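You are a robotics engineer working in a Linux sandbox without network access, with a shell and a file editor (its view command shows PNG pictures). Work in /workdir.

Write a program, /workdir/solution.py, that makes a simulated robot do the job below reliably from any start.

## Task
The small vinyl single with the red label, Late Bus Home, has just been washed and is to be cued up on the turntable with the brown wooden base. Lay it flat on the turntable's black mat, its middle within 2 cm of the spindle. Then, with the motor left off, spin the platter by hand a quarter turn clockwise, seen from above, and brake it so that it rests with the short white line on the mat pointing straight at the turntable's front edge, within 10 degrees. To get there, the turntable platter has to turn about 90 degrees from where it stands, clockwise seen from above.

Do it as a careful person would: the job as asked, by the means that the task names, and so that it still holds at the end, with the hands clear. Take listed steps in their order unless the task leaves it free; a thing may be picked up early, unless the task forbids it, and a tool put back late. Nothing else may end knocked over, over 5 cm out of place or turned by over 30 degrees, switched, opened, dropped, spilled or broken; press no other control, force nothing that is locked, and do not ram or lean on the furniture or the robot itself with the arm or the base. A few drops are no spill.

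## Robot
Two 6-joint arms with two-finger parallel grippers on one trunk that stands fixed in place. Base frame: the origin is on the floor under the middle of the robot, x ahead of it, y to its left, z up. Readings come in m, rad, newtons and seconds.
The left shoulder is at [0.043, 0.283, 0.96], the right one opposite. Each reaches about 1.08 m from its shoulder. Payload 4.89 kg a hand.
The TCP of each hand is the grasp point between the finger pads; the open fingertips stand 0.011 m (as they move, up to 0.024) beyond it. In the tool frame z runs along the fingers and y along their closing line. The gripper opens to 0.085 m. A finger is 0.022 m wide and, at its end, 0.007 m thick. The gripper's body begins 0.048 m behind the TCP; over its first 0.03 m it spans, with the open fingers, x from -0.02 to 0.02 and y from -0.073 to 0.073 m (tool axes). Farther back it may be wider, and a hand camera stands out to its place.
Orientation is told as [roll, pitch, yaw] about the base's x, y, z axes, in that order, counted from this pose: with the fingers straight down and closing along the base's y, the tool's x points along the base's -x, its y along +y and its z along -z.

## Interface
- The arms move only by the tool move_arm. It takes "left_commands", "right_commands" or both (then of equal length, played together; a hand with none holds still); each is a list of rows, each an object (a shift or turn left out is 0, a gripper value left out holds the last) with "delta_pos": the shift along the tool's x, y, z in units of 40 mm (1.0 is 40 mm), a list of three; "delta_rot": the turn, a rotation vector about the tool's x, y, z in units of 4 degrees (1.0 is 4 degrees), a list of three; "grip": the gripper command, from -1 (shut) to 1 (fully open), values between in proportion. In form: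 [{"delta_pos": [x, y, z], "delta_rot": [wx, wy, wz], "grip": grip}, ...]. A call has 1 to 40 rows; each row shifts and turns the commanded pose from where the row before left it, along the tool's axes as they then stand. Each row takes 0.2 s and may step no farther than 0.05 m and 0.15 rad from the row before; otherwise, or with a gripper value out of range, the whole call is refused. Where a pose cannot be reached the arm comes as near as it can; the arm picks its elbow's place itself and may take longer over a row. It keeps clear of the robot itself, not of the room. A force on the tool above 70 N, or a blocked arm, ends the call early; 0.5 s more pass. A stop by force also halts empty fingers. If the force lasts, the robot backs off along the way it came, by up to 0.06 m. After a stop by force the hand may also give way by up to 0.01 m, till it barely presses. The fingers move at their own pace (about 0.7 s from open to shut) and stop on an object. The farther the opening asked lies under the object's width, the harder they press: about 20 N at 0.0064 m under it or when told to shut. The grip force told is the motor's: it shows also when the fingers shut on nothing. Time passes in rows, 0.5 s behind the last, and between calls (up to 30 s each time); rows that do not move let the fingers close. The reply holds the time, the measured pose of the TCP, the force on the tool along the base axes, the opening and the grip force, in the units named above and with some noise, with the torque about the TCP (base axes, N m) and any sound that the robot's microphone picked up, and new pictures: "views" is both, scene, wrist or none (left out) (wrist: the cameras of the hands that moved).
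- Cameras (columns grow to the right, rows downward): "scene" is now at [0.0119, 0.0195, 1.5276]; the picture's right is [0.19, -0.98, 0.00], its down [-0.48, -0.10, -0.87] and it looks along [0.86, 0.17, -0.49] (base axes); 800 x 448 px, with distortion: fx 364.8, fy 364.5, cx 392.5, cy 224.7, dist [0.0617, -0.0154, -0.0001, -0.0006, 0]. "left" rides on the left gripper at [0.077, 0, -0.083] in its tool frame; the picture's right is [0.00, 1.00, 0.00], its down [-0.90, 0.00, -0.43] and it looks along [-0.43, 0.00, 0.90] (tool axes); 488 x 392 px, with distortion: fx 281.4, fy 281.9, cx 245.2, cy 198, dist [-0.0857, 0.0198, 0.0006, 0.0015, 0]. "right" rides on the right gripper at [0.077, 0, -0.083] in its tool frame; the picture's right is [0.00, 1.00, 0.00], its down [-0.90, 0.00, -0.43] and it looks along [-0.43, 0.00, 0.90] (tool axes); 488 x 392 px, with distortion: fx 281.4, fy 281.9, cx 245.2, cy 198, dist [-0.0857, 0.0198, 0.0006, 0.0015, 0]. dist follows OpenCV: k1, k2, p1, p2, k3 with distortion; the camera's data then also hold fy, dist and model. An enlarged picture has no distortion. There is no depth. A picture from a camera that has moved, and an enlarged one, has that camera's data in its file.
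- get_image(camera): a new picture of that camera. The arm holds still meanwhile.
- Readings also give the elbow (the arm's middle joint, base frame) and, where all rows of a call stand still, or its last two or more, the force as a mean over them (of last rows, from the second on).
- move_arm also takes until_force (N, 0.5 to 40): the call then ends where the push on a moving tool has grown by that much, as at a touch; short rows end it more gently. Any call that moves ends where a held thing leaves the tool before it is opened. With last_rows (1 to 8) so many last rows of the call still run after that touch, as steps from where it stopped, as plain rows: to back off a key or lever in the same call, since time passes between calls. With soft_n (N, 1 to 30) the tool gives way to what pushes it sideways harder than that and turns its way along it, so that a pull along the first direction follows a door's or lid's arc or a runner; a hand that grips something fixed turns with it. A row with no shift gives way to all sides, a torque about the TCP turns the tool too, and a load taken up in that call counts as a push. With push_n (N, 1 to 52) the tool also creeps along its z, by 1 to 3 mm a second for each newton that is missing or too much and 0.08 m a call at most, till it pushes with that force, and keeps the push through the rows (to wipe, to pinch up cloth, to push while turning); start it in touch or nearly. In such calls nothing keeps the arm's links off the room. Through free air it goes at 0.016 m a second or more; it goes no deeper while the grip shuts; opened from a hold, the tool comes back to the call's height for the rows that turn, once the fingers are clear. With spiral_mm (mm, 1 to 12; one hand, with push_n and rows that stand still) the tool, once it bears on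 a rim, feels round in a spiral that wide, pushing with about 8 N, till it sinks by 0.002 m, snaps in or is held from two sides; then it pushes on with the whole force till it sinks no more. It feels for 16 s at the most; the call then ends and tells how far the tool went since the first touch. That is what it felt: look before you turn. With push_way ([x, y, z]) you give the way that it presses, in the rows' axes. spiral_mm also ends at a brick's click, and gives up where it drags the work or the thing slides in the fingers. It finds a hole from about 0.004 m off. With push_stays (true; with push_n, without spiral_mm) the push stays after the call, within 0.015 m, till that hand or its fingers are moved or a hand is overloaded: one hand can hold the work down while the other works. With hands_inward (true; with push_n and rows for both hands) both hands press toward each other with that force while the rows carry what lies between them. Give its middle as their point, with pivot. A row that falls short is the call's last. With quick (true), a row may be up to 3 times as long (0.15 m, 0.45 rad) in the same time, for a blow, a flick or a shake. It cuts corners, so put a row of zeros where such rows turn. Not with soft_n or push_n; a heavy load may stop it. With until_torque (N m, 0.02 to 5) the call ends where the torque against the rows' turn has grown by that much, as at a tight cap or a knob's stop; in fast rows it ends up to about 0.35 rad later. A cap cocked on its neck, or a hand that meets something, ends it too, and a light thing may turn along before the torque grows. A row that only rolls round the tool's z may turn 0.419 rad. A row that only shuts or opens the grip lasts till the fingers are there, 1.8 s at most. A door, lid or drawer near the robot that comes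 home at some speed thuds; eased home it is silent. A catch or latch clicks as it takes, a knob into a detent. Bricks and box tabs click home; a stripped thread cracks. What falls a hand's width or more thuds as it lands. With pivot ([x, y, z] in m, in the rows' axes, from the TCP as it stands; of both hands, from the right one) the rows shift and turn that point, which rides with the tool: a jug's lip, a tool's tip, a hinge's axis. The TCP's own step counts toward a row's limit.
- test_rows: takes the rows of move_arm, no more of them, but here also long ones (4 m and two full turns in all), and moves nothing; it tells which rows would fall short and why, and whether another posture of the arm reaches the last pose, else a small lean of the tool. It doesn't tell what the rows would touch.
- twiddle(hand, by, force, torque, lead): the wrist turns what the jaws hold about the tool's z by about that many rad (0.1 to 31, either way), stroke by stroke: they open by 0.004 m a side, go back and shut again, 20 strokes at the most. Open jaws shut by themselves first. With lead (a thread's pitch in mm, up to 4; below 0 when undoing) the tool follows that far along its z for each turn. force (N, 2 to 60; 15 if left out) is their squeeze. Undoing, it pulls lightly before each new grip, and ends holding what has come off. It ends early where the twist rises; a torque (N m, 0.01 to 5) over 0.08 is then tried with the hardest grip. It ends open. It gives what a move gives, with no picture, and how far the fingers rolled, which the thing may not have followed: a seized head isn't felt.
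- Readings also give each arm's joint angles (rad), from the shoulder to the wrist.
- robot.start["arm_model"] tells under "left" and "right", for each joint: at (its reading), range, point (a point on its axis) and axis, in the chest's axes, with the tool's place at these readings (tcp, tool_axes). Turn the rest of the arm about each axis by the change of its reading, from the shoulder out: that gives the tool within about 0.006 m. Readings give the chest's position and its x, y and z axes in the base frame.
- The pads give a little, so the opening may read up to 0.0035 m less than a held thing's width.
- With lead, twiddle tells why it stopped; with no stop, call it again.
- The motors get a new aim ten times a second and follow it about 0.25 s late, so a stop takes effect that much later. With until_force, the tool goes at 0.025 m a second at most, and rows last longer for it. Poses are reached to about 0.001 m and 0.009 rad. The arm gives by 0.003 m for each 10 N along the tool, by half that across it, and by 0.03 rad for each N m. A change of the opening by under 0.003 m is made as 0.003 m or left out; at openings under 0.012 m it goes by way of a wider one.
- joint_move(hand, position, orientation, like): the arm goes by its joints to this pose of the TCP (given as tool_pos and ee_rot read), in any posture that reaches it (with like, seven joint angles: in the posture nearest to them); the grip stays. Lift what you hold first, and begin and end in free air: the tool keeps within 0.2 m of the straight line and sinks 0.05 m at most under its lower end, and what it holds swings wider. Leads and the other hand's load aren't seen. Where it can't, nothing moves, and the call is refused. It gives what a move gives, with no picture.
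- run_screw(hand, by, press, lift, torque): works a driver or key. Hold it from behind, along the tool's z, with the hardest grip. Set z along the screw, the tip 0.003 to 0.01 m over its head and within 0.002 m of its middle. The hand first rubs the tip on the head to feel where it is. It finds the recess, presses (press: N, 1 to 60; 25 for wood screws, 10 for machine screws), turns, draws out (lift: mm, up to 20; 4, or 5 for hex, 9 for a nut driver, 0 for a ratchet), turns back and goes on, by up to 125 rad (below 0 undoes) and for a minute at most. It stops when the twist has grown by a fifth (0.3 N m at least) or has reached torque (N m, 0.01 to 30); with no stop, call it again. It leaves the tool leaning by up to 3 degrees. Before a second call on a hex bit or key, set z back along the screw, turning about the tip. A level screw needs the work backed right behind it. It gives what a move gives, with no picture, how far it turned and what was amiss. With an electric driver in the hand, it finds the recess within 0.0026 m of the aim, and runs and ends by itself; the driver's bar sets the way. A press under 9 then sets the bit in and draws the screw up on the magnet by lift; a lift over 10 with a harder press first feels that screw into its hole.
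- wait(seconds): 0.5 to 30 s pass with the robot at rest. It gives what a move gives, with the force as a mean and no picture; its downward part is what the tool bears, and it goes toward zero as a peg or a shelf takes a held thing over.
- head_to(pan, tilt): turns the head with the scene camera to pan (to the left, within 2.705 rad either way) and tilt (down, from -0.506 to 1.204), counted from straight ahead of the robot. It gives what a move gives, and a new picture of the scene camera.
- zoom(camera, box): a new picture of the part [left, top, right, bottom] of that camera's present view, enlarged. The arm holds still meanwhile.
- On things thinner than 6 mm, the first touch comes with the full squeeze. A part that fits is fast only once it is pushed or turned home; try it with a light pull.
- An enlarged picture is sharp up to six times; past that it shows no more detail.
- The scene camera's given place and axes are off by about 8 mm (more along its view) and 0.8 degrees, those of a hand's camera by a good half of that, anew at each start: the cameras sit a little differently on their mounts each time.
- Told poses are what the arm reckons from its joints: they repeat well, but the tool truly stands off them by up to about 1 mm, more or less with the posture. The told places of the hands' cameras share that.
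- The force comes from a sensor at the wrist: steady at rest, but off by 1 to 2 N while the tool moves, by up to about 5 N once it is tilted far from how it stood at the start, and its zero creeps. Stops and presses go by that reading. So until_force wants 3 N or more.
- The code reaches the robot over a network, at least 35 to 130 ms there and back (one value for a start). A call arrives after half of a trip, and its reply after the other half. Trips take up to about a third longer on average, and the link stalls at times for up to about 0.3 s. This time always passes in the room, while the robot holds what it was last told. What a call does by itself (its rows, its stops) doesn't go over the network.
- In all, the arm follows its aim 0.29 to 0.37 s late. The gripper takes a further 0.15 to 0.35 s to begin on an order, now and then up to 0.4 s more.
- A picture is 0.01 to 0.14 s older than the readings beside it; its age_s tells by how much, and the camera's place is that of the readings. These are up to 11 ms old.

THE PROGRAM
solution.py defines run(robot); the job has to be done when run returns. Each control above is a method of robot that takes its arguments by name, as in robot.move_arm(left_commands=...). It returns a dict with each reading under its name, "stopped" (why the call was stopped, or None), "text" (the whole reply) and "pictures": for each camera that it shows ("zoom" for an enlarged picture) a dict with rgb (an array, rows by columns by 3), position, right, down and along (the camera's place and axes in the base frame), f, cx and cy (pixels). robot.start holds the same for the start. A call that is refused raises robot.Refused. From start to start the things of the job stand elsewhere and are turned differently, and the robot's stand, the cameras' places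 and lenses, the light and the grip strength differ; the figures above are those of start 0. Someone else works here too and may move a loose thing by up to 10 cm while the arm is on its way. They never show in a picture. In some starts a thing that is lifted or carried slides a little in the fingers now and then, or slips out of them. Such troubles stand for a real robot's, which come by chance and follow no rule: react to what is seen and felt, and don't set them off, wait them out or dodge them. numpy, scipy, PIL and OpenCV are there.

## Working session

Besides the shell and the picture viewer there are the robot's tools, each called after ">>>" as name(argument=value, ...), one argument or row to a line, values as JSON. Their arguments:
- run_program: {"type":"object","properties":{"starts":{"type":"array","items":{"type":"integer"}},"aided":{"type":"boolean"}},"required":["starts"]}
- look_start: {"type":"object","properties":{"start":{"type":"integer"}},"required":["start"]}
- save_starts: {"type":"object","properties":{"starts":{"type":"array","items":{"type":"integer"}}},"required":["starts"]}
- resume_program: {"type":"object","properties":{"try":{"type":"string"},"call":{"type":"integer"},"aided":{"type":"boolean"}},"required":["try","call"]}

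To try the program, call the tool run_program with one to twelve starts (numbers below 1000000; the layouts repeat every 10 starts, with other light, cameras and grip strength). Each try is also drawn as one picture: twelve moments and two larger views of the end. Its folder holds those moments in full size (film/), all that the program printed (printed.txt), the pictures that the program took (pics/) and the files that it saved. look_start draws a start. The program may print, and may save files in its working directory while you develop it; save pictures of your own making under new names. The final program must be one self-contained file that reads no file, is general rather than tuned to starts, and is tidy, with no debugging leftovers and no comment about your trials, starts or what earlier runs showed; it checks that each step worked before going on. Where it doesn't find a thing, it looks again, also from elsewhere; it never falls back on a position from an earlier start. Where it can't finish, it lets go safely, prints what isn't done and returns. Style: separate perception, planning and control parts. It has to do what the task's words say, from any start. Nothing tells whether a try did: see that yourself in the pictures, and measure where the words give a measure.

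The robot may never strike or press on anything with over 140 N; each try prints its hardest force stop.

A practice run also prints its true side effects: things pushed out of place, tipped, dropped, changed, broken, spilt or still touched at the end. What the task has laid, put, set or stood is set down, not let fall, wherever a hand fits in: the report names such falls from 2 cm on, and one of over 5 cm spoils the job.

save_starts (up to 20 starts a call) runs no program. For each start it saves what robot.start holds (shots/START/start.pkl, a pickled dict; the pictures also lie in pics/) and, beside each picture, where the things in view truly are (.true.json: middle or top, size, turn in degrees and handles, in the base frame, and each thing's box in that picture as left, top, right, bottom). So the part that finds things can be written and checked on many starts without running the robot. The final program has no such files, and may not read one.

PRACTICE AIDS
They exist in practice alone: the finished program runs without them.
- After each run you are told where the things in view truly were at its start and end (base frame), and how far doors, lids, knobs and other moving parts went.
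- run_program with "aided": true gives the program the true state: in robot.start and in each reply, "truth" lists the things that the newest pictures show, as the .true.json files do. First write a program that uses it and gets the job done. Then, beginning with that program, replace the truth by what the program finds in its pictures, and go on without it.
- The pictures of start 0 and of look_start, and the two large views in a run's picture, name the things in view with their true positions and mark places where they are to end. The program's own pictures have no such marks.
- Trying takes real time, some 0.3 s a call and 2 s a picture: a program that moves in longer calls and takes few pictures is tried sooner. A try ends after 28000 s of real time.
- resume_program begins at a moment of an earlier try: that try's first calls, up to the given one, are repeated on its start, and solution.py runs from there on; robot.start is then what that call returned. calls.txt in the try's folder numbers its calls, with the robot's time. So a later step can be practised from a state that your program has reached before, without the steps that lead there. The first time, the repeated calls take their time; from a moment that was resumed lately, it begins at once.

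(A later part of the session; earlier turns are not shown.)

>>> run_program(
  starts=[420,421,422,423,424,425,426,427,428,429],
  aided=true,
)

```text
start 420: the program ran to its end; ended at 85 s after 86 calls; force stops 0; side effects: single red doesn't lie flat; picture: runs/015_start420/film.png
truly, at the start (base frame, m): vinyl single middle [0.8, 0.22, 0.933], turned 180.0 degrees; turntable mat top [0.81, -0.18, 0.914], turned -90.0 degrees; turntable platter middle [0.81, -0.18, 0.906], turned to 0.0 degrees (shut 0.0, open 360.0); washer motor switch middle [0.675, 0.31, 0.922], turned to -7.0 degrees (shut -7.0, open 7.0); washer vacuum switch middle [0.675, 0.25, 0.922], turned to -7.0 degrees (shut -7.0, open 7.0); fluid pump button middle [0.678, 0.19, 0.923], slid to -0.0 (shut 0.0, open 0.008); duplicator rewind button middle [0.689, 0.41, 0.898], slid to -0.0 (shut 0.0, open 0.003); copy start button middle [0.689, 0.445, 0.898], slid to -0.0 (shut 0.0, open 0.003); washer platter middle [0.8, 0.22, 0.926], turned to 0.0 degrees (shut 0.0, open 360.0); record washer middle [0.78, 0.19, 0.905], turned -90.0 degrees; velvet lip middle [0.768, 0.085, 0.937], slid to -0.0 (shut 0.0, open 0.003); suction wand middle [0.819, 0.085, 0.947], turned to 0.0 degrees (shut 0.0, open 72.0); cassette duplicator middle [0.75, 0.52, 0.858], turned -90.0 degrees; duplicator power switch middle [0.687, 0.625, 0.9], turned to -7.0 degrees (shut -7.0, open 7.0); turntable motor switch middle [0.675, -0.04, 0.902], turned to -7.0 degrees (shut -7.0, open 7.0); turntable speed switch middle [0.675, -0.32, 0.902], turned to -7.0 degrees (shut -7.0, open 7.0)
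truly, at the end (base frame, m): vinyl single middle [0.802, 0.181, 0.939], turned -178.0 degrees; turntable mat top [0.81, -0.18, 0.914], turned -90.0 degrees; turntable platter middle [0.81, -0.18, 0.906], turned to 0.0 degrees (shut 0.0, open 360.0); record level knob middle [0.698, -0.545, 0.967], turned to 135.0 degrees (shut 0.0, open 270.0); copy start button middle [0.689, 0.445, 0.898], slid to -0.0 (shut 0.0, open 0.003); duplicator rewind button middle [0.689, 0.41, 0.898], slid to -0.0 (shut 0.0, open 0.003); tape machine rewind button middle [0.7, -0.665, 0.962], slid to -0.0 (shut 0.0, open 0.003); washer motor switch middle [0.675, 0.31, 0.922], turned to -7.0 degrees (shut -7.0, open 7.0); turntable speed switch middle [0.675, -0.32, 0.902], turned to -7.0 degrees (shut -7.0, open 7.0); duplicator power switch middle [0.687, 0.625, 0.9], turned to -7.0 degrees (shut -7.0, open 7.0); tape machine fast forward button middle [0.7, -0.711, 0.962], slid to -0.0 (shut 0.0, open 0.003); washer vacuum switch middle [0.675, 0.25, 0.922], turned to -7.0 degrees (shut -7.0, open 7.0); tape machine play button middle [0.7, -0.757, 0.962], slid to -0.0 (shut 0.0, open 0.003)
truly, parts that move: turntable platter turns from 0 (shut) to 360 (open) degrees: 0 at the start, 0 to 0 on the way, 0 at the end; washer motor switch turns from -7 (shut) to 7 (open) degrees: -7 at the start, -7 to -7 on the way, -7 at the end; washer vacuum switch turns from -7 (shut) to 7 (open) degrees: -7 at the start, -7 to -7 on the way, -7 at the end; fluid pump button slides from 0 (shut) to 8 (open) mm: -0 at the start, -0 to -0 on the way, -0 at the end; duplicator rewind button slides from 0 (shut) to 3 (open) mm: -0 at the start, -0 to -0 on the way, -0 at the end; copy start button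 slides from 0 (shut) to 3 (open) mm: -0 at the start, -0 to -0 on the way, -0 at the end; washer platter turns from 0 (shut) to 360 (open) degrees: 0 at the start, 0 to 0.1 on the way, 0.1 at the end; velvet lip slides from 0 (shut) to 3 (open) mm: -0 at the start, -0 to -0 on the way, -0 at the end
FAULT ('loosen', 0.08)
Setback: the single is not seen to lie along the fingers.
Setback: the single is not seen to lie along the fingers.
Setback: the single is not seen to lie along the fingers.
Setback: the single is not seen to lie along the fingers.
Setback: the single is not seen to lie along the fingers.
Setback: the single is not seen to lie along the fingers.
Setback: the single is not seen to lie along the fingers.
Setback: the single is not seen to lie along the fingers.
Not done: the single is not laid on the mat, and the platter is not turned.

start 421: the program ran to its end; ended at 142 s after 87 calls; force stops 0; side effects: none; picture: runs/015_start421/film.png
truly, at the start (base frame, m): vinyl single middle [0.8, 0.17, 0.933], turned 180.0 degrees; turntable mat top [0.81, -0.23, 0.914], turned -90.0 degrees; turntable platter middle [0.81, -0.23, 0.906], turned to 0.0 degrees (shut 0.0, open 360.0); washer vacuum switch middle [0.675, 0.2, 0.922], turned to -7.0 degrees (shut -7.0, open 7.0); washer motor switch middle [0.675, 0.26, 0.922], turned to -7.0 degrees (shut -7.0, open 7.0); fluid pump button middle [0.678, 0.14, 0.923], slid to -0.0 (shut 0.0, open 0.008); turntable speed switch middle [0.675, -0.37, 0.902], turned to -7.0 degrees (shut -7.0, open 7.0); turntable motor switch middle [0.675, -0.09, 0.902], turned to -7.0 degrees (shut -7.0, open 7.0); duplicator rewind button middle [0.689, 0.36, 0.898], slid to -0.0 (shut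 0.0, open 0.003); washer platter middle [0.8, 0.17, 0.926], turned to 0.0 degrees (shut 0.0, open 360.0); copy start button middle [0.689, 0.395, 0.898], slid to -0.0 (shut 0.0, open 0.003); velvet lip middle [0.768, 0.035, 0.937], slid to -0.0 (shut 0.0, open 0.003); record washer middle [0.78, 0.14, 0.905], turned -90.0 degrees; suction wand middle [0.819, 0.035, 0.947], turned to 0.0 degrees (shut 0.0, open 72.0); tone arm middle [0.84, -0.43, 0.948], turned to 9.0 degrees (shut 0.0, open 9.0); record level knob middle [0.698, -0.595, 0.967], turned to 135.0 degrees (shut 0.0, open 270.0)
truly, at the end (base frame, m): vinyl single middle [0.81, -0.233, 0.915], turned -61.0 degrees; turntable mat top [0.81, -0.23, 0.914], turned 180.0 degrees; turntable platter middle [0.81, -0.23, 0.906], turned to 90.2 degrees (shut 0.0, open 360.0); record level knob middle [0.698, -0.595, 0.967], turned to 135.0 degrees (shut 0.0, open 270.0); turntable speed switch middle [0.675, -0.37, 0.902], turned to -7.0 degrees (shut -7.0, open 7.0); duplicator power switch middle [0.687, 0.575, 0.9], turned to -7.0 degrees (shut -7.0, open 7.0); copy start button middle [0.689, 0.395, 0.898], slid to -0.0 (shut 0.0, open 0.003); duplicator rewind button middle [0.689, 0.36, 0.898], slid to -0.0 (shut 0.0, open 0.003); tape machine rewind button middle [0.7, -0.715, 0.962], slid to -0.0 (shut 0.0, open 0.003); washer motor switch middle [0.675, 0.26, 0.922], turned to -7.0 degrees (shut -7.0, open 7.0); erase button middle [0.68, 0.69, 0.888], slid to -0.0 (shut 0.0, open 0.003); tape machine fast forward button middle [0.7, -0.761, 0.962], slid to -0.0 (shut 0.0, open 0.003)
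truly, parts that move: turntable platter turns from 0 (shut) to 360 (open) degrees: 0 at the start, 0 to 90.2 on the way, 90.2 at the end; washer vacuum switch turns from -7 (shut) to 7 (open) degrees: -7 at the start, -7 to -7 on the way, -7 at the end; washer motor switch turns from -7 (shut) to 7 (open) degrees: -7 at the start, -7 to -7 on the way, -7 at the end; fluid pump button slides from 0 (shut) to 8 (open) mm: -0 at the start, -0 to -0 on the way, -0 at the end; turntable speed switch turns from -7 (shut) to 7 (open) degrees: -7 at the start, -7 to -7 on the way, -7 at the end; turntable motor switch turns from -7 (shut) to 7 (open) degrees: -7 at the start, -7 to -7 on the way, -7 at the end; duplicator rewind button slides from 0 (shut) to 3 (open) mm: -0 at the start, -0 to -0 on the way, -0 at the end; washer platter turns from 0 (shut) to 360 (open) degrees: 0 at the start, 0 to 1.1 on the way, 1.1 at the end
FAULT ('loosen', 0.2)
Setback: the single has slipped out of the fingers.
Done: the single lies on the mat and the white line points at the front.

start 422: the program ran to its end; ended at 138 s after 89 calls; force stops 0; side effects: none; picture: runs/015_start422/film.png
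truly, at the start (base frame, m): vinyl single middle [0.8, 0.22, 0.933], turned 180.0 degrees; turntable mat top [0.81, -0.18, 0.914], turned -90.0 degrees; turntable platter middle [0.81, -0.18, 0.906], turned to 0.0 degrees (shut 0.0, open 360.0); fluid pump button middle [0.678, 0.19, 0.923], slid to -0.0 (shut 0.0, open 0.008); washer vacuum switch middle [0.675, 0.25, 0.922], turned to -7.0 degrees (shut -7.0, open 7.0); washer motor switch middle [0.675, 0.31, 0.922], turned to -7.0 degrees (shut -7.0, open 7.0); velvet lip middle [0.768, 0.085, 0.937], slid to -0.0 (shut 0.0, open 0.003); washer platter middle [0.8, 0.22, 0.926], turned to 0.0 degrees (shut 0.0, open 360.0); duplicator rewind button middle [0.689, 0.41, 0.898], slid to -0.0 (shut 0.0, open 0.003); turntable motor switch middle [0.675, -0.04, 0.902], turned to -7.0 degrees (shut -7.0, open 7.0); suction wand middle [0.819, 0.085, 0.947], turned to 0.0 degrees (shut 0.0, open 72.0); turntable speed switch middle [0.675, -0.32, 0.902], turned to -7.0 degrees (shut -7.0, open 7.0); record washer middle [0.78, 0.19, 0.905], turned -90.0 degrees; copy start button middle [0.689, 0.445, 0.898], slid to -0.0 (shut 0.0, open 0.003); record level knob middle [0.698, -0.545, 0.967], turned to 135.0 degrees (shut 0.0, open 270.0); tone arm middle [0.84, -0.38, 0.948], turned to 9.0 degrees (shut 0.0, open 9.0)
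truly, at the end (base frame, m): vinyl single middle [0.811, -0.182, 0.915], turned 56.0 degrees; turntable mat top [0.81, -0.18, 0.914], turned -179.0 degrees; turntable platter middle [0.81, -0.18, 0.906], turned to 88.6 degrees (shut 0.0, open 360.0); record level knob middle [0.698, -0.545, 0.967], turned to 135.0 degrees (shut 0.0, open 270.0); copy start button middle [0.689, 0.445, 0.898], slid to -0.0 (shut 0.0, open 0.003); tape machine rewind button middle [0.7, -0.665, 0.962], slid to -0.0 (shut 0.0, open 0.003); duplicator rewind button middle [0.689, 0.41, 0.898], slid to -0.0 (shut 0.0, open 0.003); washer motor switch middle [0.675, 0.31, 0.922], turned to -7.0 degrees (shut -7.0, open 7.0); turntable speed switch middle [0.675, -0.32, 0.902], turned to -7.0 degrees (shut -7.0, open 7.0); duplicator power switch middle [0.687, 0.625, 0.9], turned to -7.0 degrees (shut -7.0, open 7.0); tape machine fast forward button middle [0.7, -0.711, 0.962], slid to -0.0 (shut 0.0, open 0.003); washer vacuum switch middle [0.675, 0.25, 0.922], turned to -7.0 degrees (shut -7.0, open 7.0); tape machine play button middle [0.7, -0.757, 0.962], slid to -0.0 (shut 0.0, open 0.003)
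truly, parts that move: turntable platter turns from 0 (shut) to 360 (open) degrees: 0 at the start, -0.8 to 88.8 on the way, 88.6 at the end; fluid pump button slides from 0 (shut) to 8 (open) mm: -0 at the start, -0 to -0 on the way, -0 at the end; washer vacuum switch turns from -7 (shut) to 7 (open) degrees: -7 at the start, -7 to -7 on the way, -7 at the end; washer motor switch turns from -7 (shut) to 7 (open) degrees: -7 at the start, -7 to -7 on the way, -7 at the end; velvet lip slides from 0 (shut) to 3 (open) mm: -0 at the start, -0 to -0 on the way, -0 at the end; washer platter turns from 0 (shut) to 360 (open) degrees: 0 at the start, 0 to 0 on the way, 0 at the end; duplicator rewind button slides from 0 (shut) to 3 (open) mm: -0 at the start, -0 to -0 on the way, -0 at the end; turntable motor switch turns from -7 (shut) to 7 (open) degrees: -7 at the start, -7 to -7 on the way, -7 at the end
FAULT ('loosen', 0.3)
Setback: the single has slipped out of the fingers.
Done: the single lies on the mat and the white line points at the front.

start 423: the program ran to its end; ended at 137 s after 88 calls; force stops 0; side effects: none; picture: runs/015_start423/film.png
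truly, at the start (base frame, m): vinyl single middle [0.8, 0.22, 0.933], turned 180.0 degrees; turntable mat top [0.81, -0.18, 0.914], turned -90.0 degrees; turntable platter middle [0.81, -0.18, 0.906], turned to 0.0 degrees (shut 0.0, open 360.0); washer motor switch middle [0.675, 0.31, 0.922], turned to -7.0 degrees (shut -7.0, open 7.0); washer vacuum switch middle [0.675, 0.25, 0.922], turned to -7.0 degrees (shut -7.0, open 7.0); fluid pump button middle [0.678, 0.19, 0.923], slid to -0.0 (shut 0.0, open 0.008); turntable speed switch middle [0.675, -0.32, 0.902], turned to -7.0 degrees (shut -7.0, open 7.0); duplicator rewind button middle [0.689, 0.41, 0.898], slid to -0.0 (shut 0.0, open 0.003); copy start button middle [0.689, 0.445, 0.898], slid to -0.0 (shut 0.0, open 0.003); turntable motor switch middle [0.675, -0.04, 0.902], turned to -7.0 degrees (shut -7.0, open 7.0); washer platter middle [0.8, 0.22, 0.926], turned to 0.0 degrees (shut 0.0, open 360.0); velvet lip middle [0.768, 0.085, 0.937], slid to -0.0 (shut 0.0, open 0.003); record washer middle [0.78, 0.19, 0.905], turned -90.0 degrees; suction wand middle [0.819, 0.085, 0.947], turned to 0.0 degrees (shut 0.0, open 72.0); tone arm middle [0.84, -0.38, 0.948], turned to 9.0 degrees (shut 0.0, open 9.0); record level knob middle [0.698, -0.545, 0.967], turned to 135.0 degrees (shut 0.0, open 270.0)
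truly, at the end (base frame, m): vinyl single middle [0.811, -0.182, 0.915], turned 93.0 degrees; turntable mat top [0.81, -0.18, 0.914], turned -179.0 degrees; turntable platter middle [0.81, -0.18, 0.906], turned to 88.8 degrees (shut 0.0, open 360.0); record level knob middle [0.698, -0.545, 0.967], turned to 135.0 degrees (shut 0.0, open 270.0); copy start button middle [0.689, 0.445, 0.898], slid to -0.0 (shut 0.0, open 0.003); tape machine rewind button middle [0.7, -0.665, 0.962], slid to -0.0 (shut 0.0, open 0.003); duplicator rewind button middle [0.689, 0.41, 0.898], slid to -0.0 (shut 0.0, open 0.003); washer motor switch middle [0.675, 0.31, 0.922], turned to -7.0 degrees (shut -7.0, open 7.0); turntable speed switch middle [0.675, -0.32, 0.902], turned to -7.0 degrees (shut -7.0, open 7.0); duplicator power switch middle [0.687, 0.625, 0.9], turned to -7.0 degrees (shut -7.0, open 7.0); tape machine fast forward button middle [0.7, -0.711, 0.962], slid to -0.0 (shut 0.0, open 0.003); washer vacuum switch middle [0.675, 0.25, 0.922], turned to -7.0 degrees (shut -7.0, open 7.0); tape machine play button middle [0.7, -0.757, 0.962], slid to -0.0 (shut 0.0, open 0.003)
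truly, parts that move: turntable platter turns from 0 (shut) to 360 (open) degrees: 0 at the start, 0 to 88.9 on the way, 88.8 at the end; washer motor switch turns from -7 (shut) to 7 (open) degrees: -7 at the start, -7 to -7 on the way, -7 at the end; washer vacuum switch turns from -7 (shut) to 7 (open) degrees: -7 at the start, -7 to -7 on the way, -7 at the end; fluid pump button slides from 0 (shut) to 8 (open) mm: -0 at the start, -0 to -0 on the way, -0 at the end; turntable speed switch turns from -7 (shut) to 7 (open) degrees: -7 at the start, -7 to -7 on the way, -7 at the end; duplicator rewind button slides from 0 (shut) to 3 (open) mm: -0 at the start, -0 to -0 on the way, -0 at the end; copy start button slides from 0 (shut) to 3 (open) mm: -0 at the start, -0 to -0 on the way, -0 at the end; turntable motor switch turns from -7 (shut) to 7 (open) degrees: -7 at the start, -7 to -7 on the way, -7 at the end
FAULT ('loosen', 0.48)
Setback: the single has slipped out of the fingers.
Done: the single lies on the mat and the white line points at the front.

start 424: the program ran to its end; ended at 190 s after 206 calls; force stops 0; side effects: none; picture: runs/015_start424/film.png
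truly, at the start (base frame, m): vinyl single middle [0.8, 0.22, 0.933], turned 180.0 degrees; turntable mat top [0.81, -0.18, 0.914], turned -90.0 degrees; turntable platter middle [0.81, -0.18, 0.906], turned to 0.0 degrees (shut 0.0, open 360.0); washer vacuum switch middle [0.675, 0.25, 0.922], turned to -7.0 degrees (shut -7.0, open 7.0); fluid pump button middle [0.678, 0.19, 0.923], slid to -0.0 (shut 0.0, open 0.008); washer motor switch middle [0.675, 0.31, 0.922], turned to -7.0 degrees (shut -7.0, open 7.0); turntable motor switch middle [0.675, -0.04, 0.902], turned to -7.0 degrees (shut -7.0, open 7.0); turntable speed switch middle [0.675, -0.32, 0.902], turned to -7.0 degrees (shut -7.0, open 7.0); duplicator rewind button middle [0.689, 0.41, 0.898], slid to -0.0 (shut 0.0, open 0.003); washer platter middle [0.8, 0.22, 0.926], turned to 0.0 degrees (shut 0.0, open 360.0); velvet lip middle [0.768, 0.085, 0.937], slid to -0.0 (shut 0.0, open 0.003); copy start button middle [0.689, 0.445, 0.898], slid to -0.0 (shut 0.0, open 0.003); record washer middle [0.78, 0.19, 0.905], turned -90.0 degrees; suction wand middle [0.819, 0.085, 0.947], turned to 0.0 degrees (shut 0.0, open 72.0); tone arm middle [0.84, -0.38, 0.948], turned to 9.0 degrees (shut 0.0, open 9.0)
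truly, at the end (base frame, m): vinyl single middle [0.839, -0.023, 0.916], turned 179.0 degrees; turntable mat top [0.81, -0.18, 0.914], turned -97.0 degrees; turntable platter middle [0.81, -0.18, 0.906], turned to 6.6 degrees (shut 0.0, open 360.0); record level knob middle [0.698, -0.545, 0.967], turned to 135.0 degrees (shut 0.0, open 270.0); copy start button middle [0.689, 0.445, 0.898], slid to -0.0 (shut 0.0, open 0.003); duplicator rewind button middle [0.689, 0.41, 0.898], slid to -0.0 (shut 0.0, open 0.003); tape machine rewind button middle [0.7, -0.665, 0.962], slid to -0.0 (shut 0.0, open 0.003); washer motor switch middle [0.675, 0.31, 0.922], turned to -7.0 degrees (shut -7.0, open 7.0); turntable speed switch middle [0.675, -0.32, 0.902], turned to -7.0 degrees (shut -7.0, open 7.0); duplicator power switch middle [0.687, 0.625, 0.9], turned to -7.0 degrees (shut -7.0, open 7.0); tape machine fast forward button middle [0.7, -0.711, 0.962], slid to -0.0 (shut 0.0, open 0.003); washer vacuum switch middle [0.675, 0.25, 0.922], turned to -7.0 degrees (shut -7.0, open 7.0); tape machine play button middle [0.7, -0.757, 0.962], slid to -0.0 (shut 0.0, open 0.003)
truly, parts that move: turntable platter turns from 0 (shut) to 360 (open) degrees: 0 at the start, 0 to 6.6 on the way, 6.6 at the end; washer vacuum switch turns from -7 (shut) to 7 (open) degrees: -7 at the start, -7 to -7 on the way, -7 at the end; fluid pump button slides from 0 (shut) to 8 (open) mm: -0 at the start, -0 to -0 on the way, -0 at the end; washer motor switch turns from -7 (shut) to 7 (open) degrees: -7 at the start, -7 to -7 on the way, -7 at the end; turntable motor switch turns from -7 (shut) to 7 (open) degrees: -7 at the start, -7 to -7 on the way, -7 at the end; turntable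 speed switch turns from -7 (shut) to 7 (open) degrees: -7 at the start, -7 to -7 on the way, -7 at the end; duplicator rewind button slides from 0 (shut) to 3 (open) mm: -0 at the start, -0 to -0 on the way, -0 at the end; washer platter turns from 0 (shut) to 360 (open) degrees: 0 at the start, 0 to 0.1 on the way, 0.1 at the end
FAULT ('loosen', 0.55)
Setback: the single has slipped out of the fingers.
Setback: the single is not seen to lie along the fingers.
Setback: the single is not seen to lie along the fingers.
Setback: the single is not seen to lie along the fingers.
Setback: the single is not seen to lie along the fingers.
Setback: the single is not seen to lie along the fingers.
Setback: the single is not seen to lie along the fingers.
Setback: the single is not seen to lie along the fingers.
Not done: the single is not laid on the mat, and the platter is not turned.

start 425: the program ran to its end; ended at 323 s after 250 calls; force stops 0; side effects: none; picture: runs/015_start425/film.png
truly, at the start (base frame, m): vinyl single middle [0.8, 0.22, 0.933], turned 180.0 degrees; turntable mat top [0.81, -0.18, 0.914], turned -90.0 degrees; turntable platter middle [0.81, -0.18, 0.906], turned to 0.0 degrees (shut 0.0, open 360.0); washer vacuum switch middle [0.675, 0.25, 0.922], turned to -7.0 degrees (shut -7.0, open 7.0); fluid pump button middle [0.678, 0.19, 0.923], slid to -0.0 (shut 0.0, open 0.008); turntable speed switch middle [0.675, -0.32, 0.902], turned to -7.0 degrees (shut -7.0, open 7.0); washer motor switch middle [0.675, 0.31, 0.922], turned to -7.0 degrees (shut -7.0, open 7.0); turntable motor switch middle [0.675, -0.04, 0.902], turned to -7.0 degrees (shut -7.0, open 7.0); duplicator rewind button middle [0.689,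 0.41, 0.898], slid to -0.0 (shut 0.0, open 0.003); velvet lip middle [0.768, 0.085, 0.937], slid to -0.0 (shut 0.0, open 0.003); washer platter middle [0.8, 0.22, 0.926], turned to 0.0 degrees (shut 0.0, open 360.0); copy start button middle [0.689, 0.445, 0.898], slid to -0.0 (shut 0.0, open 0.003); tone arm middle [0.84, -0.38, 0.948], turned to 9.0 degrees (shut 0.0, open 9.0); record washer middle [0.78, 0.19, 0.905], turned -90.0 degrees; suction wand middle [0.819, 0.085, 0.947], turned to 0.0 degrees (shut 0.0, open 72.0); record level knob middle [0.698, -0.545, 0.967], turned to 135.0 degrees (shut 0.0, open 270.0)
truly, at the end (base frame, m): vinyl single middle [1.078, -0.035, 0.821], turned 166.0 degrees; turntable mat top [0.81, -0.18, 0.914], turned -98.0 degrees; turntable platter middle [0.81, -0.18, 0.906], turned to 7.6 degrees (shut 0.0, open 360.0); record level knob middle [0.698, -0.545, 0.967], turned to 135.0 degrees (shut 0.0, open 270.0); copy start button middle [0.689, 0.445, 0.898], slid to -0.0 (shut 0.0, open 0.003); tape machine rewind button middle [0.7, -0.665, 0.962], slid to -0.0 (shut 0.0, open 0.003); duplicator rewind button middle [0.689, 0.41, 0.898], slid to -0.0 (shut 0.0, open 0.003); washer motor switch middle [0.675, 0.31, 0.922], turned to -7.0 degrees (shut -7.0, open 7.0); turntable speed switch middle [0.675, -0.32, 0.902], turned to -7.0 degrees (shut -7.0, open 7.0); duplicator power switch middle [0.687, 0.625, 0.9], turned to -7.0 degrees (shut -7.0, open 7.0); tape machine fast forward button middle [0.7, -0.711, 0.962], slid to -0.0 (shut 0.0, open 0.003); washer vacuum switch middle [0.675, 0.25, 0.922], turned to -7.0 degrees (shut -7.0, open 7.0); tape machine play button middle [0.7, -0.757, 0.962], slid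 to -0.0 (shut 0.0, open 0.003)
truly, parts that move: turntable platter turns from 0 (shut) to 360 (open) degrees: 0 at the start, -0.1 to 7.6 on the way, 7.6 at the end; washer vacuum switch turns from -7 (shut) to 7 (open) degrees: -7 at the start, -7 to -7 on the way, -7 at the end; fluid pump button slides from 0 (shut) to 8 (open) mm: -0 at the start, -0 to -0 on the way, -0 at the end; turntable speed switch turns from -7 (shut) to 7 (open) degrees: -7 at the start, -7 to -7 on the way, -7 at the end; washer motor switch turns from -7 (shut) to 7 (open) degrees: -7 at the start, -7 to -7 on the way, -7 at the end; turntable motor switch turns from -7 (shut) to 7 (open) degrees: -7 at the start, -7 to -7 on the way, -7 at the end; duplicator rewind button slides from 0 (shut) to 3 (open) mm: -0 at the start, -0 to -0 on the way, -0 at the end; velvet lip slides from 0 (shut) to 3 (open) mm: -0 at the start, -0 to -0 on the way, -0 at the end
FAULT ('loosen', 0.62)
Setback: the single has slipped out of the fingers.
Setback: the single has slipped out of the fingers.
Setback: the fingers shut without the single between them.
Setback: the fingers shut without the single between them.
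Setback: there is no room to get a finger under the single.
Setback: there is no room to get a finger under the single.
Setback: there is no room to get a finger under the single.
Setback: there is no room to get a finger under the single.
Not done: the single is not laid on the mat, and the platter is not turned.

start 426: the program ran to its end; ended at 139 s after 88 calls; force stops 0; side effects: none; picture: runs/015_start426/film.png
truly, at the start (base frame, m): vinyl single middle [0.8, 0.22, 0.933], turned 180.0 degrees; turntable mat top [0.81, -0.18, 0.914], turned -90.0 degrees; turntable platter middle [0.81, -0.18, 0.906], turned to 0.0 degrees (shut 0.0, open 360.0); washer vacuum switch middle [0.675, 0.25, 0.922], turned to -7.0 degrees (shut -7.0, open 7.0); turntable speed switch middle [0.675, -0.32, 0.902], turned to -7.0 degrees (shut -7.0, open 7.0); fluid pump button middle [0.678, 0.19, 0.923], slid to -0.0 (shut 0.0, open 0.008); washer motor switch middle [0.675, 0.31, 0.922], turned to -7.0 degrees (shut -7.0, open 7.0); turntable motor switch middle [0.675, -0.04, 0.902], turned to -7.0 degrees (shut -7.0, open 7.0); duplicator rewind button middle [0.689, 0.41, 0.898], slid to -0.0 (shut 0.0, open 0.003); velvet lip middle [0.768, 0.085, 0.937], slid to -0.0 (shut 0.0, open 0.003); washer platter middle [0.8, 0.22, 0.926], turned to 0.0 degrees (shut 0.0, open 360.0); copy start button middle [0.689, 0.445, 0.898], slid to -0.0 (shut 0.0, open 0.003); record level knob middle [0.698, -0.545, 0.967], turned to 135.0 degrees (shut 0.0, open 270.0); tone arm middle [0.84, -0.38, 0.948], turned to 9.0 degrees (shut 0.0, open 9.0); suction wand middle [0.819, 0.085, 0.947], turned to 0.0 degrees (shut 0.0, open 72.0); record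 washer middle [0.78, 0.19, 0.905], turned -90.0 degrees
truly, at the end (base frame, m): vinyl single middle [0.811, -0.181, 0.915], turned 35.0 degrees; turntable mat top [0.81, -0.18, 0.914], turned -180.0 degrees; turntable platter middle [0.81, -0.18, 0.906], turned to 89.8 degrees (shut 0.0, open 360.0); record level knob middle [0.698, -0.545, 0.967], turned to 135.0 degrees (shut 0.0, open 270.0); copy start button middle [0.689, 0.445, 0.898], slid to -0.0 (shut 0.0, open 0.003); tape machine rewind button middle [0.7, -0.665, 0.962], slid to -0.0 (shut 0.0, open 0.003); duplicator rewind button middle [0.689, 0.41, 0.898], slid to -0.0 (shut 0.0, open 0.003); washer motor switch middle [0.675, 0.31, 0.922], turned to -7.0 degrees (shut -7.0, open 7.0); turntable speed switch middle [0.675, -0.32, 0.902], turned to -7.0 degrees (shut -7.0, open 7.0); duplicator power switch middle [0.687, 0.625, 0.9], turned to -7.0 degrees (shut -7.0, open 7.0); tape machine fast forward button middle [0.7, -0.711, 0.962], slid to -0.0 (shut 0.0, open 0.003); washer vacuum switch middle [0.675, 0.25, 0.922], turned to -7.0 degrees (shut -7.0, open 7.0); tape machine play button middle [0.7, -0.757, 0.962], slid to -0.0 (shut 0.0, open 0.003)
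truly, parts that move: turntable platter turns from 0 (shut) to 360 (open) degrees: 0 at the start, 0 to 90 on the way, 89.8 at the end; washer vacuum switch turns from -7 (shut) to 7 (open) degrees: -7 at the start, -7 to -7 on the way, -7 at the end; turntable speed switch turns from -7 (shut) to 7 (open) degrees: -7 at the start, -7 to -7 on the way, -7 at the end; fluid pump button slides from 0 (shut) to 8 (open) mm: -0 at the start, -0 to -0 on the way, -0 at the end; washer motor switch turns from -7 (shut) to 7 (open) degrees: -7 at the start, -7 to -7 on the way, -7 at the end; turntable motor switch turns from -7 (shut) to 7 (open) degrees: -7 at the start, -7 to -7 on the way, -7 at the end; duplicator rewind button slides from 0 (shut) to 3 (open) mm: -0 at the start, -0 to -0 on the way, -0 at the end; velvet lip slides from 0 (shut) to 3 (open) mm: -0 at the start, -0 to -0 on the way, -0 at the end
FAULT ('loosen', 0.7)
Setback: the single has slipped out of the fingers.
Done: the single lies on the mat and the white line points at the front.

start 427: the program ran to its end; ended at 135 s after 131 calls; force stops 0; side effects: none; picture: runs/015_start427/film.png
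truly, at the start (base frame, m): vinyl single middle [0.8, 0.17, 0.933], turned 180.0 degrees; turntable mat top [0.81, -0.23, 0.914], turned -90.0 degrees; turntable platter middle [0.81, -0.23, 0.906], turned to 0.0 degrees (shut 0.0, open 360.0); washer vacuum switch middle [0.675, 0.2, 0.922], turned to -7.0 degrees (shut -7.0, open 7.0); fluid pump button middle [0.678, 0.14, 0.923], slid to -0.0 (shut 0.0, open 0.008); washer motor switch middle [0.675, 0.26, 0.922], turned to -7.0 degrees (shut -7.0, open 7.0); duplicator rewind button middle [0.689, 0.36, 0.898], slid to -0.0 (shut 0.0, open 0.003); velvet lip middle [0.768, 0.035, 0.937], slid to -0.0 (shut 0.0, open 0.003); washer platter middle [0.8, 0.17, 0.926], turned to 0.0 degrees (shut 0.0, open 360.0); copy start button middle [0.689, 0.395, 0.898], slid to -0.0 (shut 0.0, open 0.003); turntable speed switch middle [0.675, -0.37, 0.902], turned to -7.0 degrees (shut -7.0, open 7.0); record washer middle [0.78, 0.14, 0.905], turned -90.0 degrees; suction wand middle [0.819, 0.035, 0.947], turned to 0.0 degrees (shut 0.0, open 72.0); turntable motor switch middle [0.675, -0.09, 0.902], turned to -7.0 degrees (shut -7.0, open 7.0); record level knob middle [0.698, -0.595, 0.967], turned to 135.0 degrees (shut 0.0, open 270.0)
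truly, at the end (base frame, m): vinyl single middle [0.84, -0.132, 0.915], turned -180.0 degrees; turntable mat top [0.81, -0.23, 0.914], turned -97.0 degrees; turntable platter middle [0.81, -0.23, 0.906], turned to 7.3 degrees (shut 0.0, open 360.0); record level knob middle [0.698, -0.595, 0.967], turned to 135.0 degrees (shut 0.0, open 270.0); turntable speed switch middle [0.675, -0.37, 0.902], turned to -7.0 degrees (shut -7.0, open 7.0); copy start button middle [0.689, 0.395, 0.898], slid to -0.0 (shut 0.0, open 0.003); duplicator power switch middle [0.687, 0.575, 0.9], turned to -7.0 degrees (shut -7.0, open 7.0); duplicator rewind button middle [0.689, 0.36, 0.898], slid to -0.0 (shut 0.0, open 0.003); tape machine rewind button middle [0.7, -0.715, 0.962], slid to -0.0 (shut 0.0, open 0.003); washer motor switch middle [0.675, 0.26, 0.922], turned to -7.0 degrees (shut -7.0, open 7.0); erase button middle [0.68, 0.69, 0.888], slid to -0.0 (shut 0.0, open 0.003); tape machine fast forward button middle [0.7, -0.761, 0.962], slid to -0.0 (shut 0.0, open 0.003)
truly, parts that move: turntable platter turns from 0 (shut) to 360 (open) degrees: 0 at the start, 0 to 7.3 on the way, 7.3 at the end; washer vacuum switch turns from -7 (shut) to 7 (open) degrees: -7 at the start, -7 to -7 on the way, -7 at the end; fluid pump button slides from 0 (shut) to 8 (open) mm: -0 at the start, -0 to -0 on the way, -0 at the end; washer motor switch turns from -7 (shut) to 7 (open) degrees: -7 at the start, -7 to -7 on the way, -7 at the end; duplicator rewind button slides from 0 (shut) to 3 (open) mm: -0 at the start, -0 to -0 on the way, -0 at the end; velvet lip slides from 0 (shut) to 3 (open) mm: -0 at the start, -0 to -0 on the way, -0 at the end; washer platter turns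 from 0 (shut) to 360 (open) degrees: 0 at the start, 0 to 0 on the way, 0 at the end; copy start button slides from 0 (shut) to 3 (open) mm: -0 at the start, -0 to -0 on the way, -0 at the end
FAULT ('loosen', 0.78)
Setback: the single has slipped out of the fingers.
Setback: the single is not seen to lie along the fingers.
Setback: the single is not seen to lie along the fingers.
Setback: the single is not seen to lie along the fingers.
Setback: the single is not seen to lie along the fingers.
Setback: the single is not seen to lie along the fingers.
Setback: the single is not seen to lie along the fingers.
Setback: the single is not seen to lie along the fingers.
Not done: the single is not laid on the mat, and the platter is not turned.

start 428: the program ran to its end; ended at 123 s after 73 calls; force stops 0; side effects: vinyl single was let fall 4 cm into its place; picture: runs/015_start428/film.png
truly, at the start (base frame, m): vinyl single middle [0.85, 0.17, 0.933], turned 180.0 degrees; turntable mat top [0.86, -0.23, 0.914], turned -90.0 degrees; turntable platter middle [0.86, -0.23, 0.906], turned to 0.0 degrees (shut 0.0, open 360.0); turntable motor switch middle [0.725, -0.09, 0.902], turned to -7.0 degrees (shut -7.0, open 7.0); turntable speed switch middle [0.725, -0.37, 0.902], turned to -7.0 degrees (shut -7.0, open 7.0); fluid pump button middle [0.728, 0.14, 0.923], slid to -0.0 (shut 0.0, open 0.008); washer vacuum switch middle [0.725, 0.2, 0.922], turned to -7.0 degrees (shut -7.0, open 7.0); washer motor switch middle [0.725, 0.26, 0.922], turned to -7.0 degrees (shut -7.0, open 7.0); velvet lip middle [0.818, 0.035, 0.937], slid to -0.0 (shut 0.0, open 0.003)
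truly, at the end (base frame, m): vinyl single middle [0.858, -0.231, 0.915], turned 90.0 degrees; turntable mat top [0.86, -0.23, 0.914], turned 180.0 degrees; turntable platter middle [0.86, -0.23, 0.906], turned to 90.4 degrees (shut 0.0, open 360.0); record level knob middle [0.748, -0.595, 0.967], turned to 135.0 degrees (shut 0.0, open 270.0); turntable speed switch middle [0.725, -0.37, 0.902], turned to -7.0 degrees (shut -7.0, open 7.0); copy start button middle [0.739, 0.395, 0.898], slid to -0.0 (shut 0.0, open 0.003); duplicator rewind button middle [0.739, 0.36, 0.898], slid to -0.0 (shut 0.0, open 0.003); tape machine rewind button middle [0.75, -0.715, 0.962], slid to -0.0 (shut 0.0, open 0.003)
truly, parts that move: turntable platter turns from 0 (shut) to 360 (open) degrees: 0 at the start, -0.1 to 90.7 on the way, 90.4 at the end; turntable motor switch turns from -7 (shut) to 7 (open) degrees: -7 at the start, -7 to -7 on the way, -7 at the end; turntable speed switch turns from -7 (shut) to 7 (open) degrees: -7 at the start, -7 to -7 on the way, -7 at the end; fluid pump button slides from 0 (shut) to 8 (open) mm: -0 at the start, -0 to -0 on the way, -0 at the end; washer vacuum switch turns from -7 (shut) to 7 (open) degrees: -7 at the start, -7 to -7 on the way, -7 at the end; washer motor switch turns from -7 (shut) to 7 (open) degrees: -7 at the start, -7 to -7 on the way, -7 at the end; velvet lip slides from 0 (shut) to 3 (open) mm: -0 at the start, -0 to -0 on the way, -0 at the end; duplicator power switch turns from -7 (shut) to 7 (open) degrees: -7 at the start, -7 to -7 on the way, -7 at the end
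FAULT ('loosen', 0.88)
Setback: the single has slipped out of the fingers.
Done: the single lies on the mat and the white line points at the front.

start 429: the program ran to its end; ended at 104 s after 65 calls; force stops 0; side effects: none; picture: runs/015_start429/film.png
truly, at the start (base frame, m): vinyl single middle [0.85, 0.17, 0.933], turned -180.0 degrees; turntable mat top [0.86, -0.23, 0.914], turned -90.0 degrees; turntable platter middle [0.86, -0.23, 0.906], turned to 0.0 degrees (shut 0.0, open 360.0); washer vacuum switch middle [0.725, 0.2, 0.922], turned to -7.0 degrees (shut -7.0, open 7.0); fluid pump button middle [0.728, 0.14, 0.923], slid to -0.0 (shut 0.0, open 0.008); washer motor switch middle [0.725, 0.26, 0.922], turned to -7.0 degrees (shut -7.0, open 7.0); turntable speed switch middle [0.725, -0.37, 0.902], turned to -7.0 degrees (shut -7.0, open 7.0); turntable motor switch middle [0.725, -0.09, 0.902], turned to -7.0 degrees (shut -7.0, open 7.0); duplicator rewind button middle [0.739, 0.36, 0.898], slid to -0.0 (shut 0.0, open 0.003); velvet lip middle [0.818, 0.035, 0.937], slid to -0.0 (shut 0.0, open 0.003); washer platter middle [0.85, 0.17, 0.926], turned to 0.0 degrees (shut 0.0, open 360.0); copy start button middle [0.739, 0.395, 0.898], slid to -0.0 (shut 0.0, open 0.003); record washer middle [0.83, 0.14, 0.905], turned -90.0 degrees; suction wand middle [0.869, 0.035, 0.947], turned to 0.0 degrees (shut 0.0, open 72.0); record level knob middle [0.748, -0.595, 0.967], turned to 135.0 degrees (shut 0.0, open 270.0)
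truly, at the end (base frame, m): vinyl single middle [0.861, -0.228, 0.915], turned 93.0 degrees; turntable mat top [0.86, -0.23, 0.914], turned -178.0 degrees; turntable platter middle [0.86, -0.23, 0.906], turned to 88.2 degrees (shut 0.0, open 360.0); record level knob middle [0.748, -0.595, 0.967], turned to 135.0 degrees (shut 0.0, open 270.0); turntable speed switch middle [0.725, -0.37, 0.902], turned to -7.0 degrees (shut -7.0, open 7.0); duplicator power switch middle [0.737, 0.575, 0.9], turned to -7.0 degrees (shut -7.0, open 7.0); copy start button middle [0.739, 0.395, 0.898], slid to -0.0 (shut 0.0, open 0.003); duplicator rewind button middle [0.739, 0.36, 0.898], slid to -0.0 (shut 0.0, open 0.003); washer motor switch middle [0.725, 0.26, 0.922], turned to -7.0 degrees (shut -7.0, open 7.0); tape machine rewind button middle [0.75, -0.715, 0.962], slid to -0.0 (shut 0.0, open 0.003)
truly, parts that move: turntable platter turns from 0 (shut) to 360 (open) degrees: 0 at the start, -0.1 to 88.2 on the way, 88.2 at the end; washer vacuum switch turns from -7 (shut) to 7 (open) degrees: -7 at the start, -7 to -7 on the way, -7 at the end; fluid pump button slides from 0 (shut) to 8 (open) mm: -0 at the start, -0 to -0 on the way, -0 at the end; washer motor switch turns from -7 (shut) to 7 (open) degrees: -7 at the start, -7 to -7 on the way, -7 at the end; turntable speed switch turns from -7 (shut) to 7 (open) degrees: -7 at the start, -7 to -7 on the way, -7 at the end; turntable motor switch turns from -7 (shut) to 7 (open) degrees: -7 at the start, -7 to -7 on the way, -7 at the end; duplicator rewind button slides from 0 (shut) to 3 (open) mm: -0 at the start, -0 to -0 on the way, -0 at the end; velvet lip slides from 0 (shut) to 3 (open) mm: -0 at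 the start, -0 to -0 on the way, -0 at the end
FAULT ('loosen', 1.0)
Setback: the single has slipped out of the fingers.
Done: the single lies on the mat and the white line points at the front.
```

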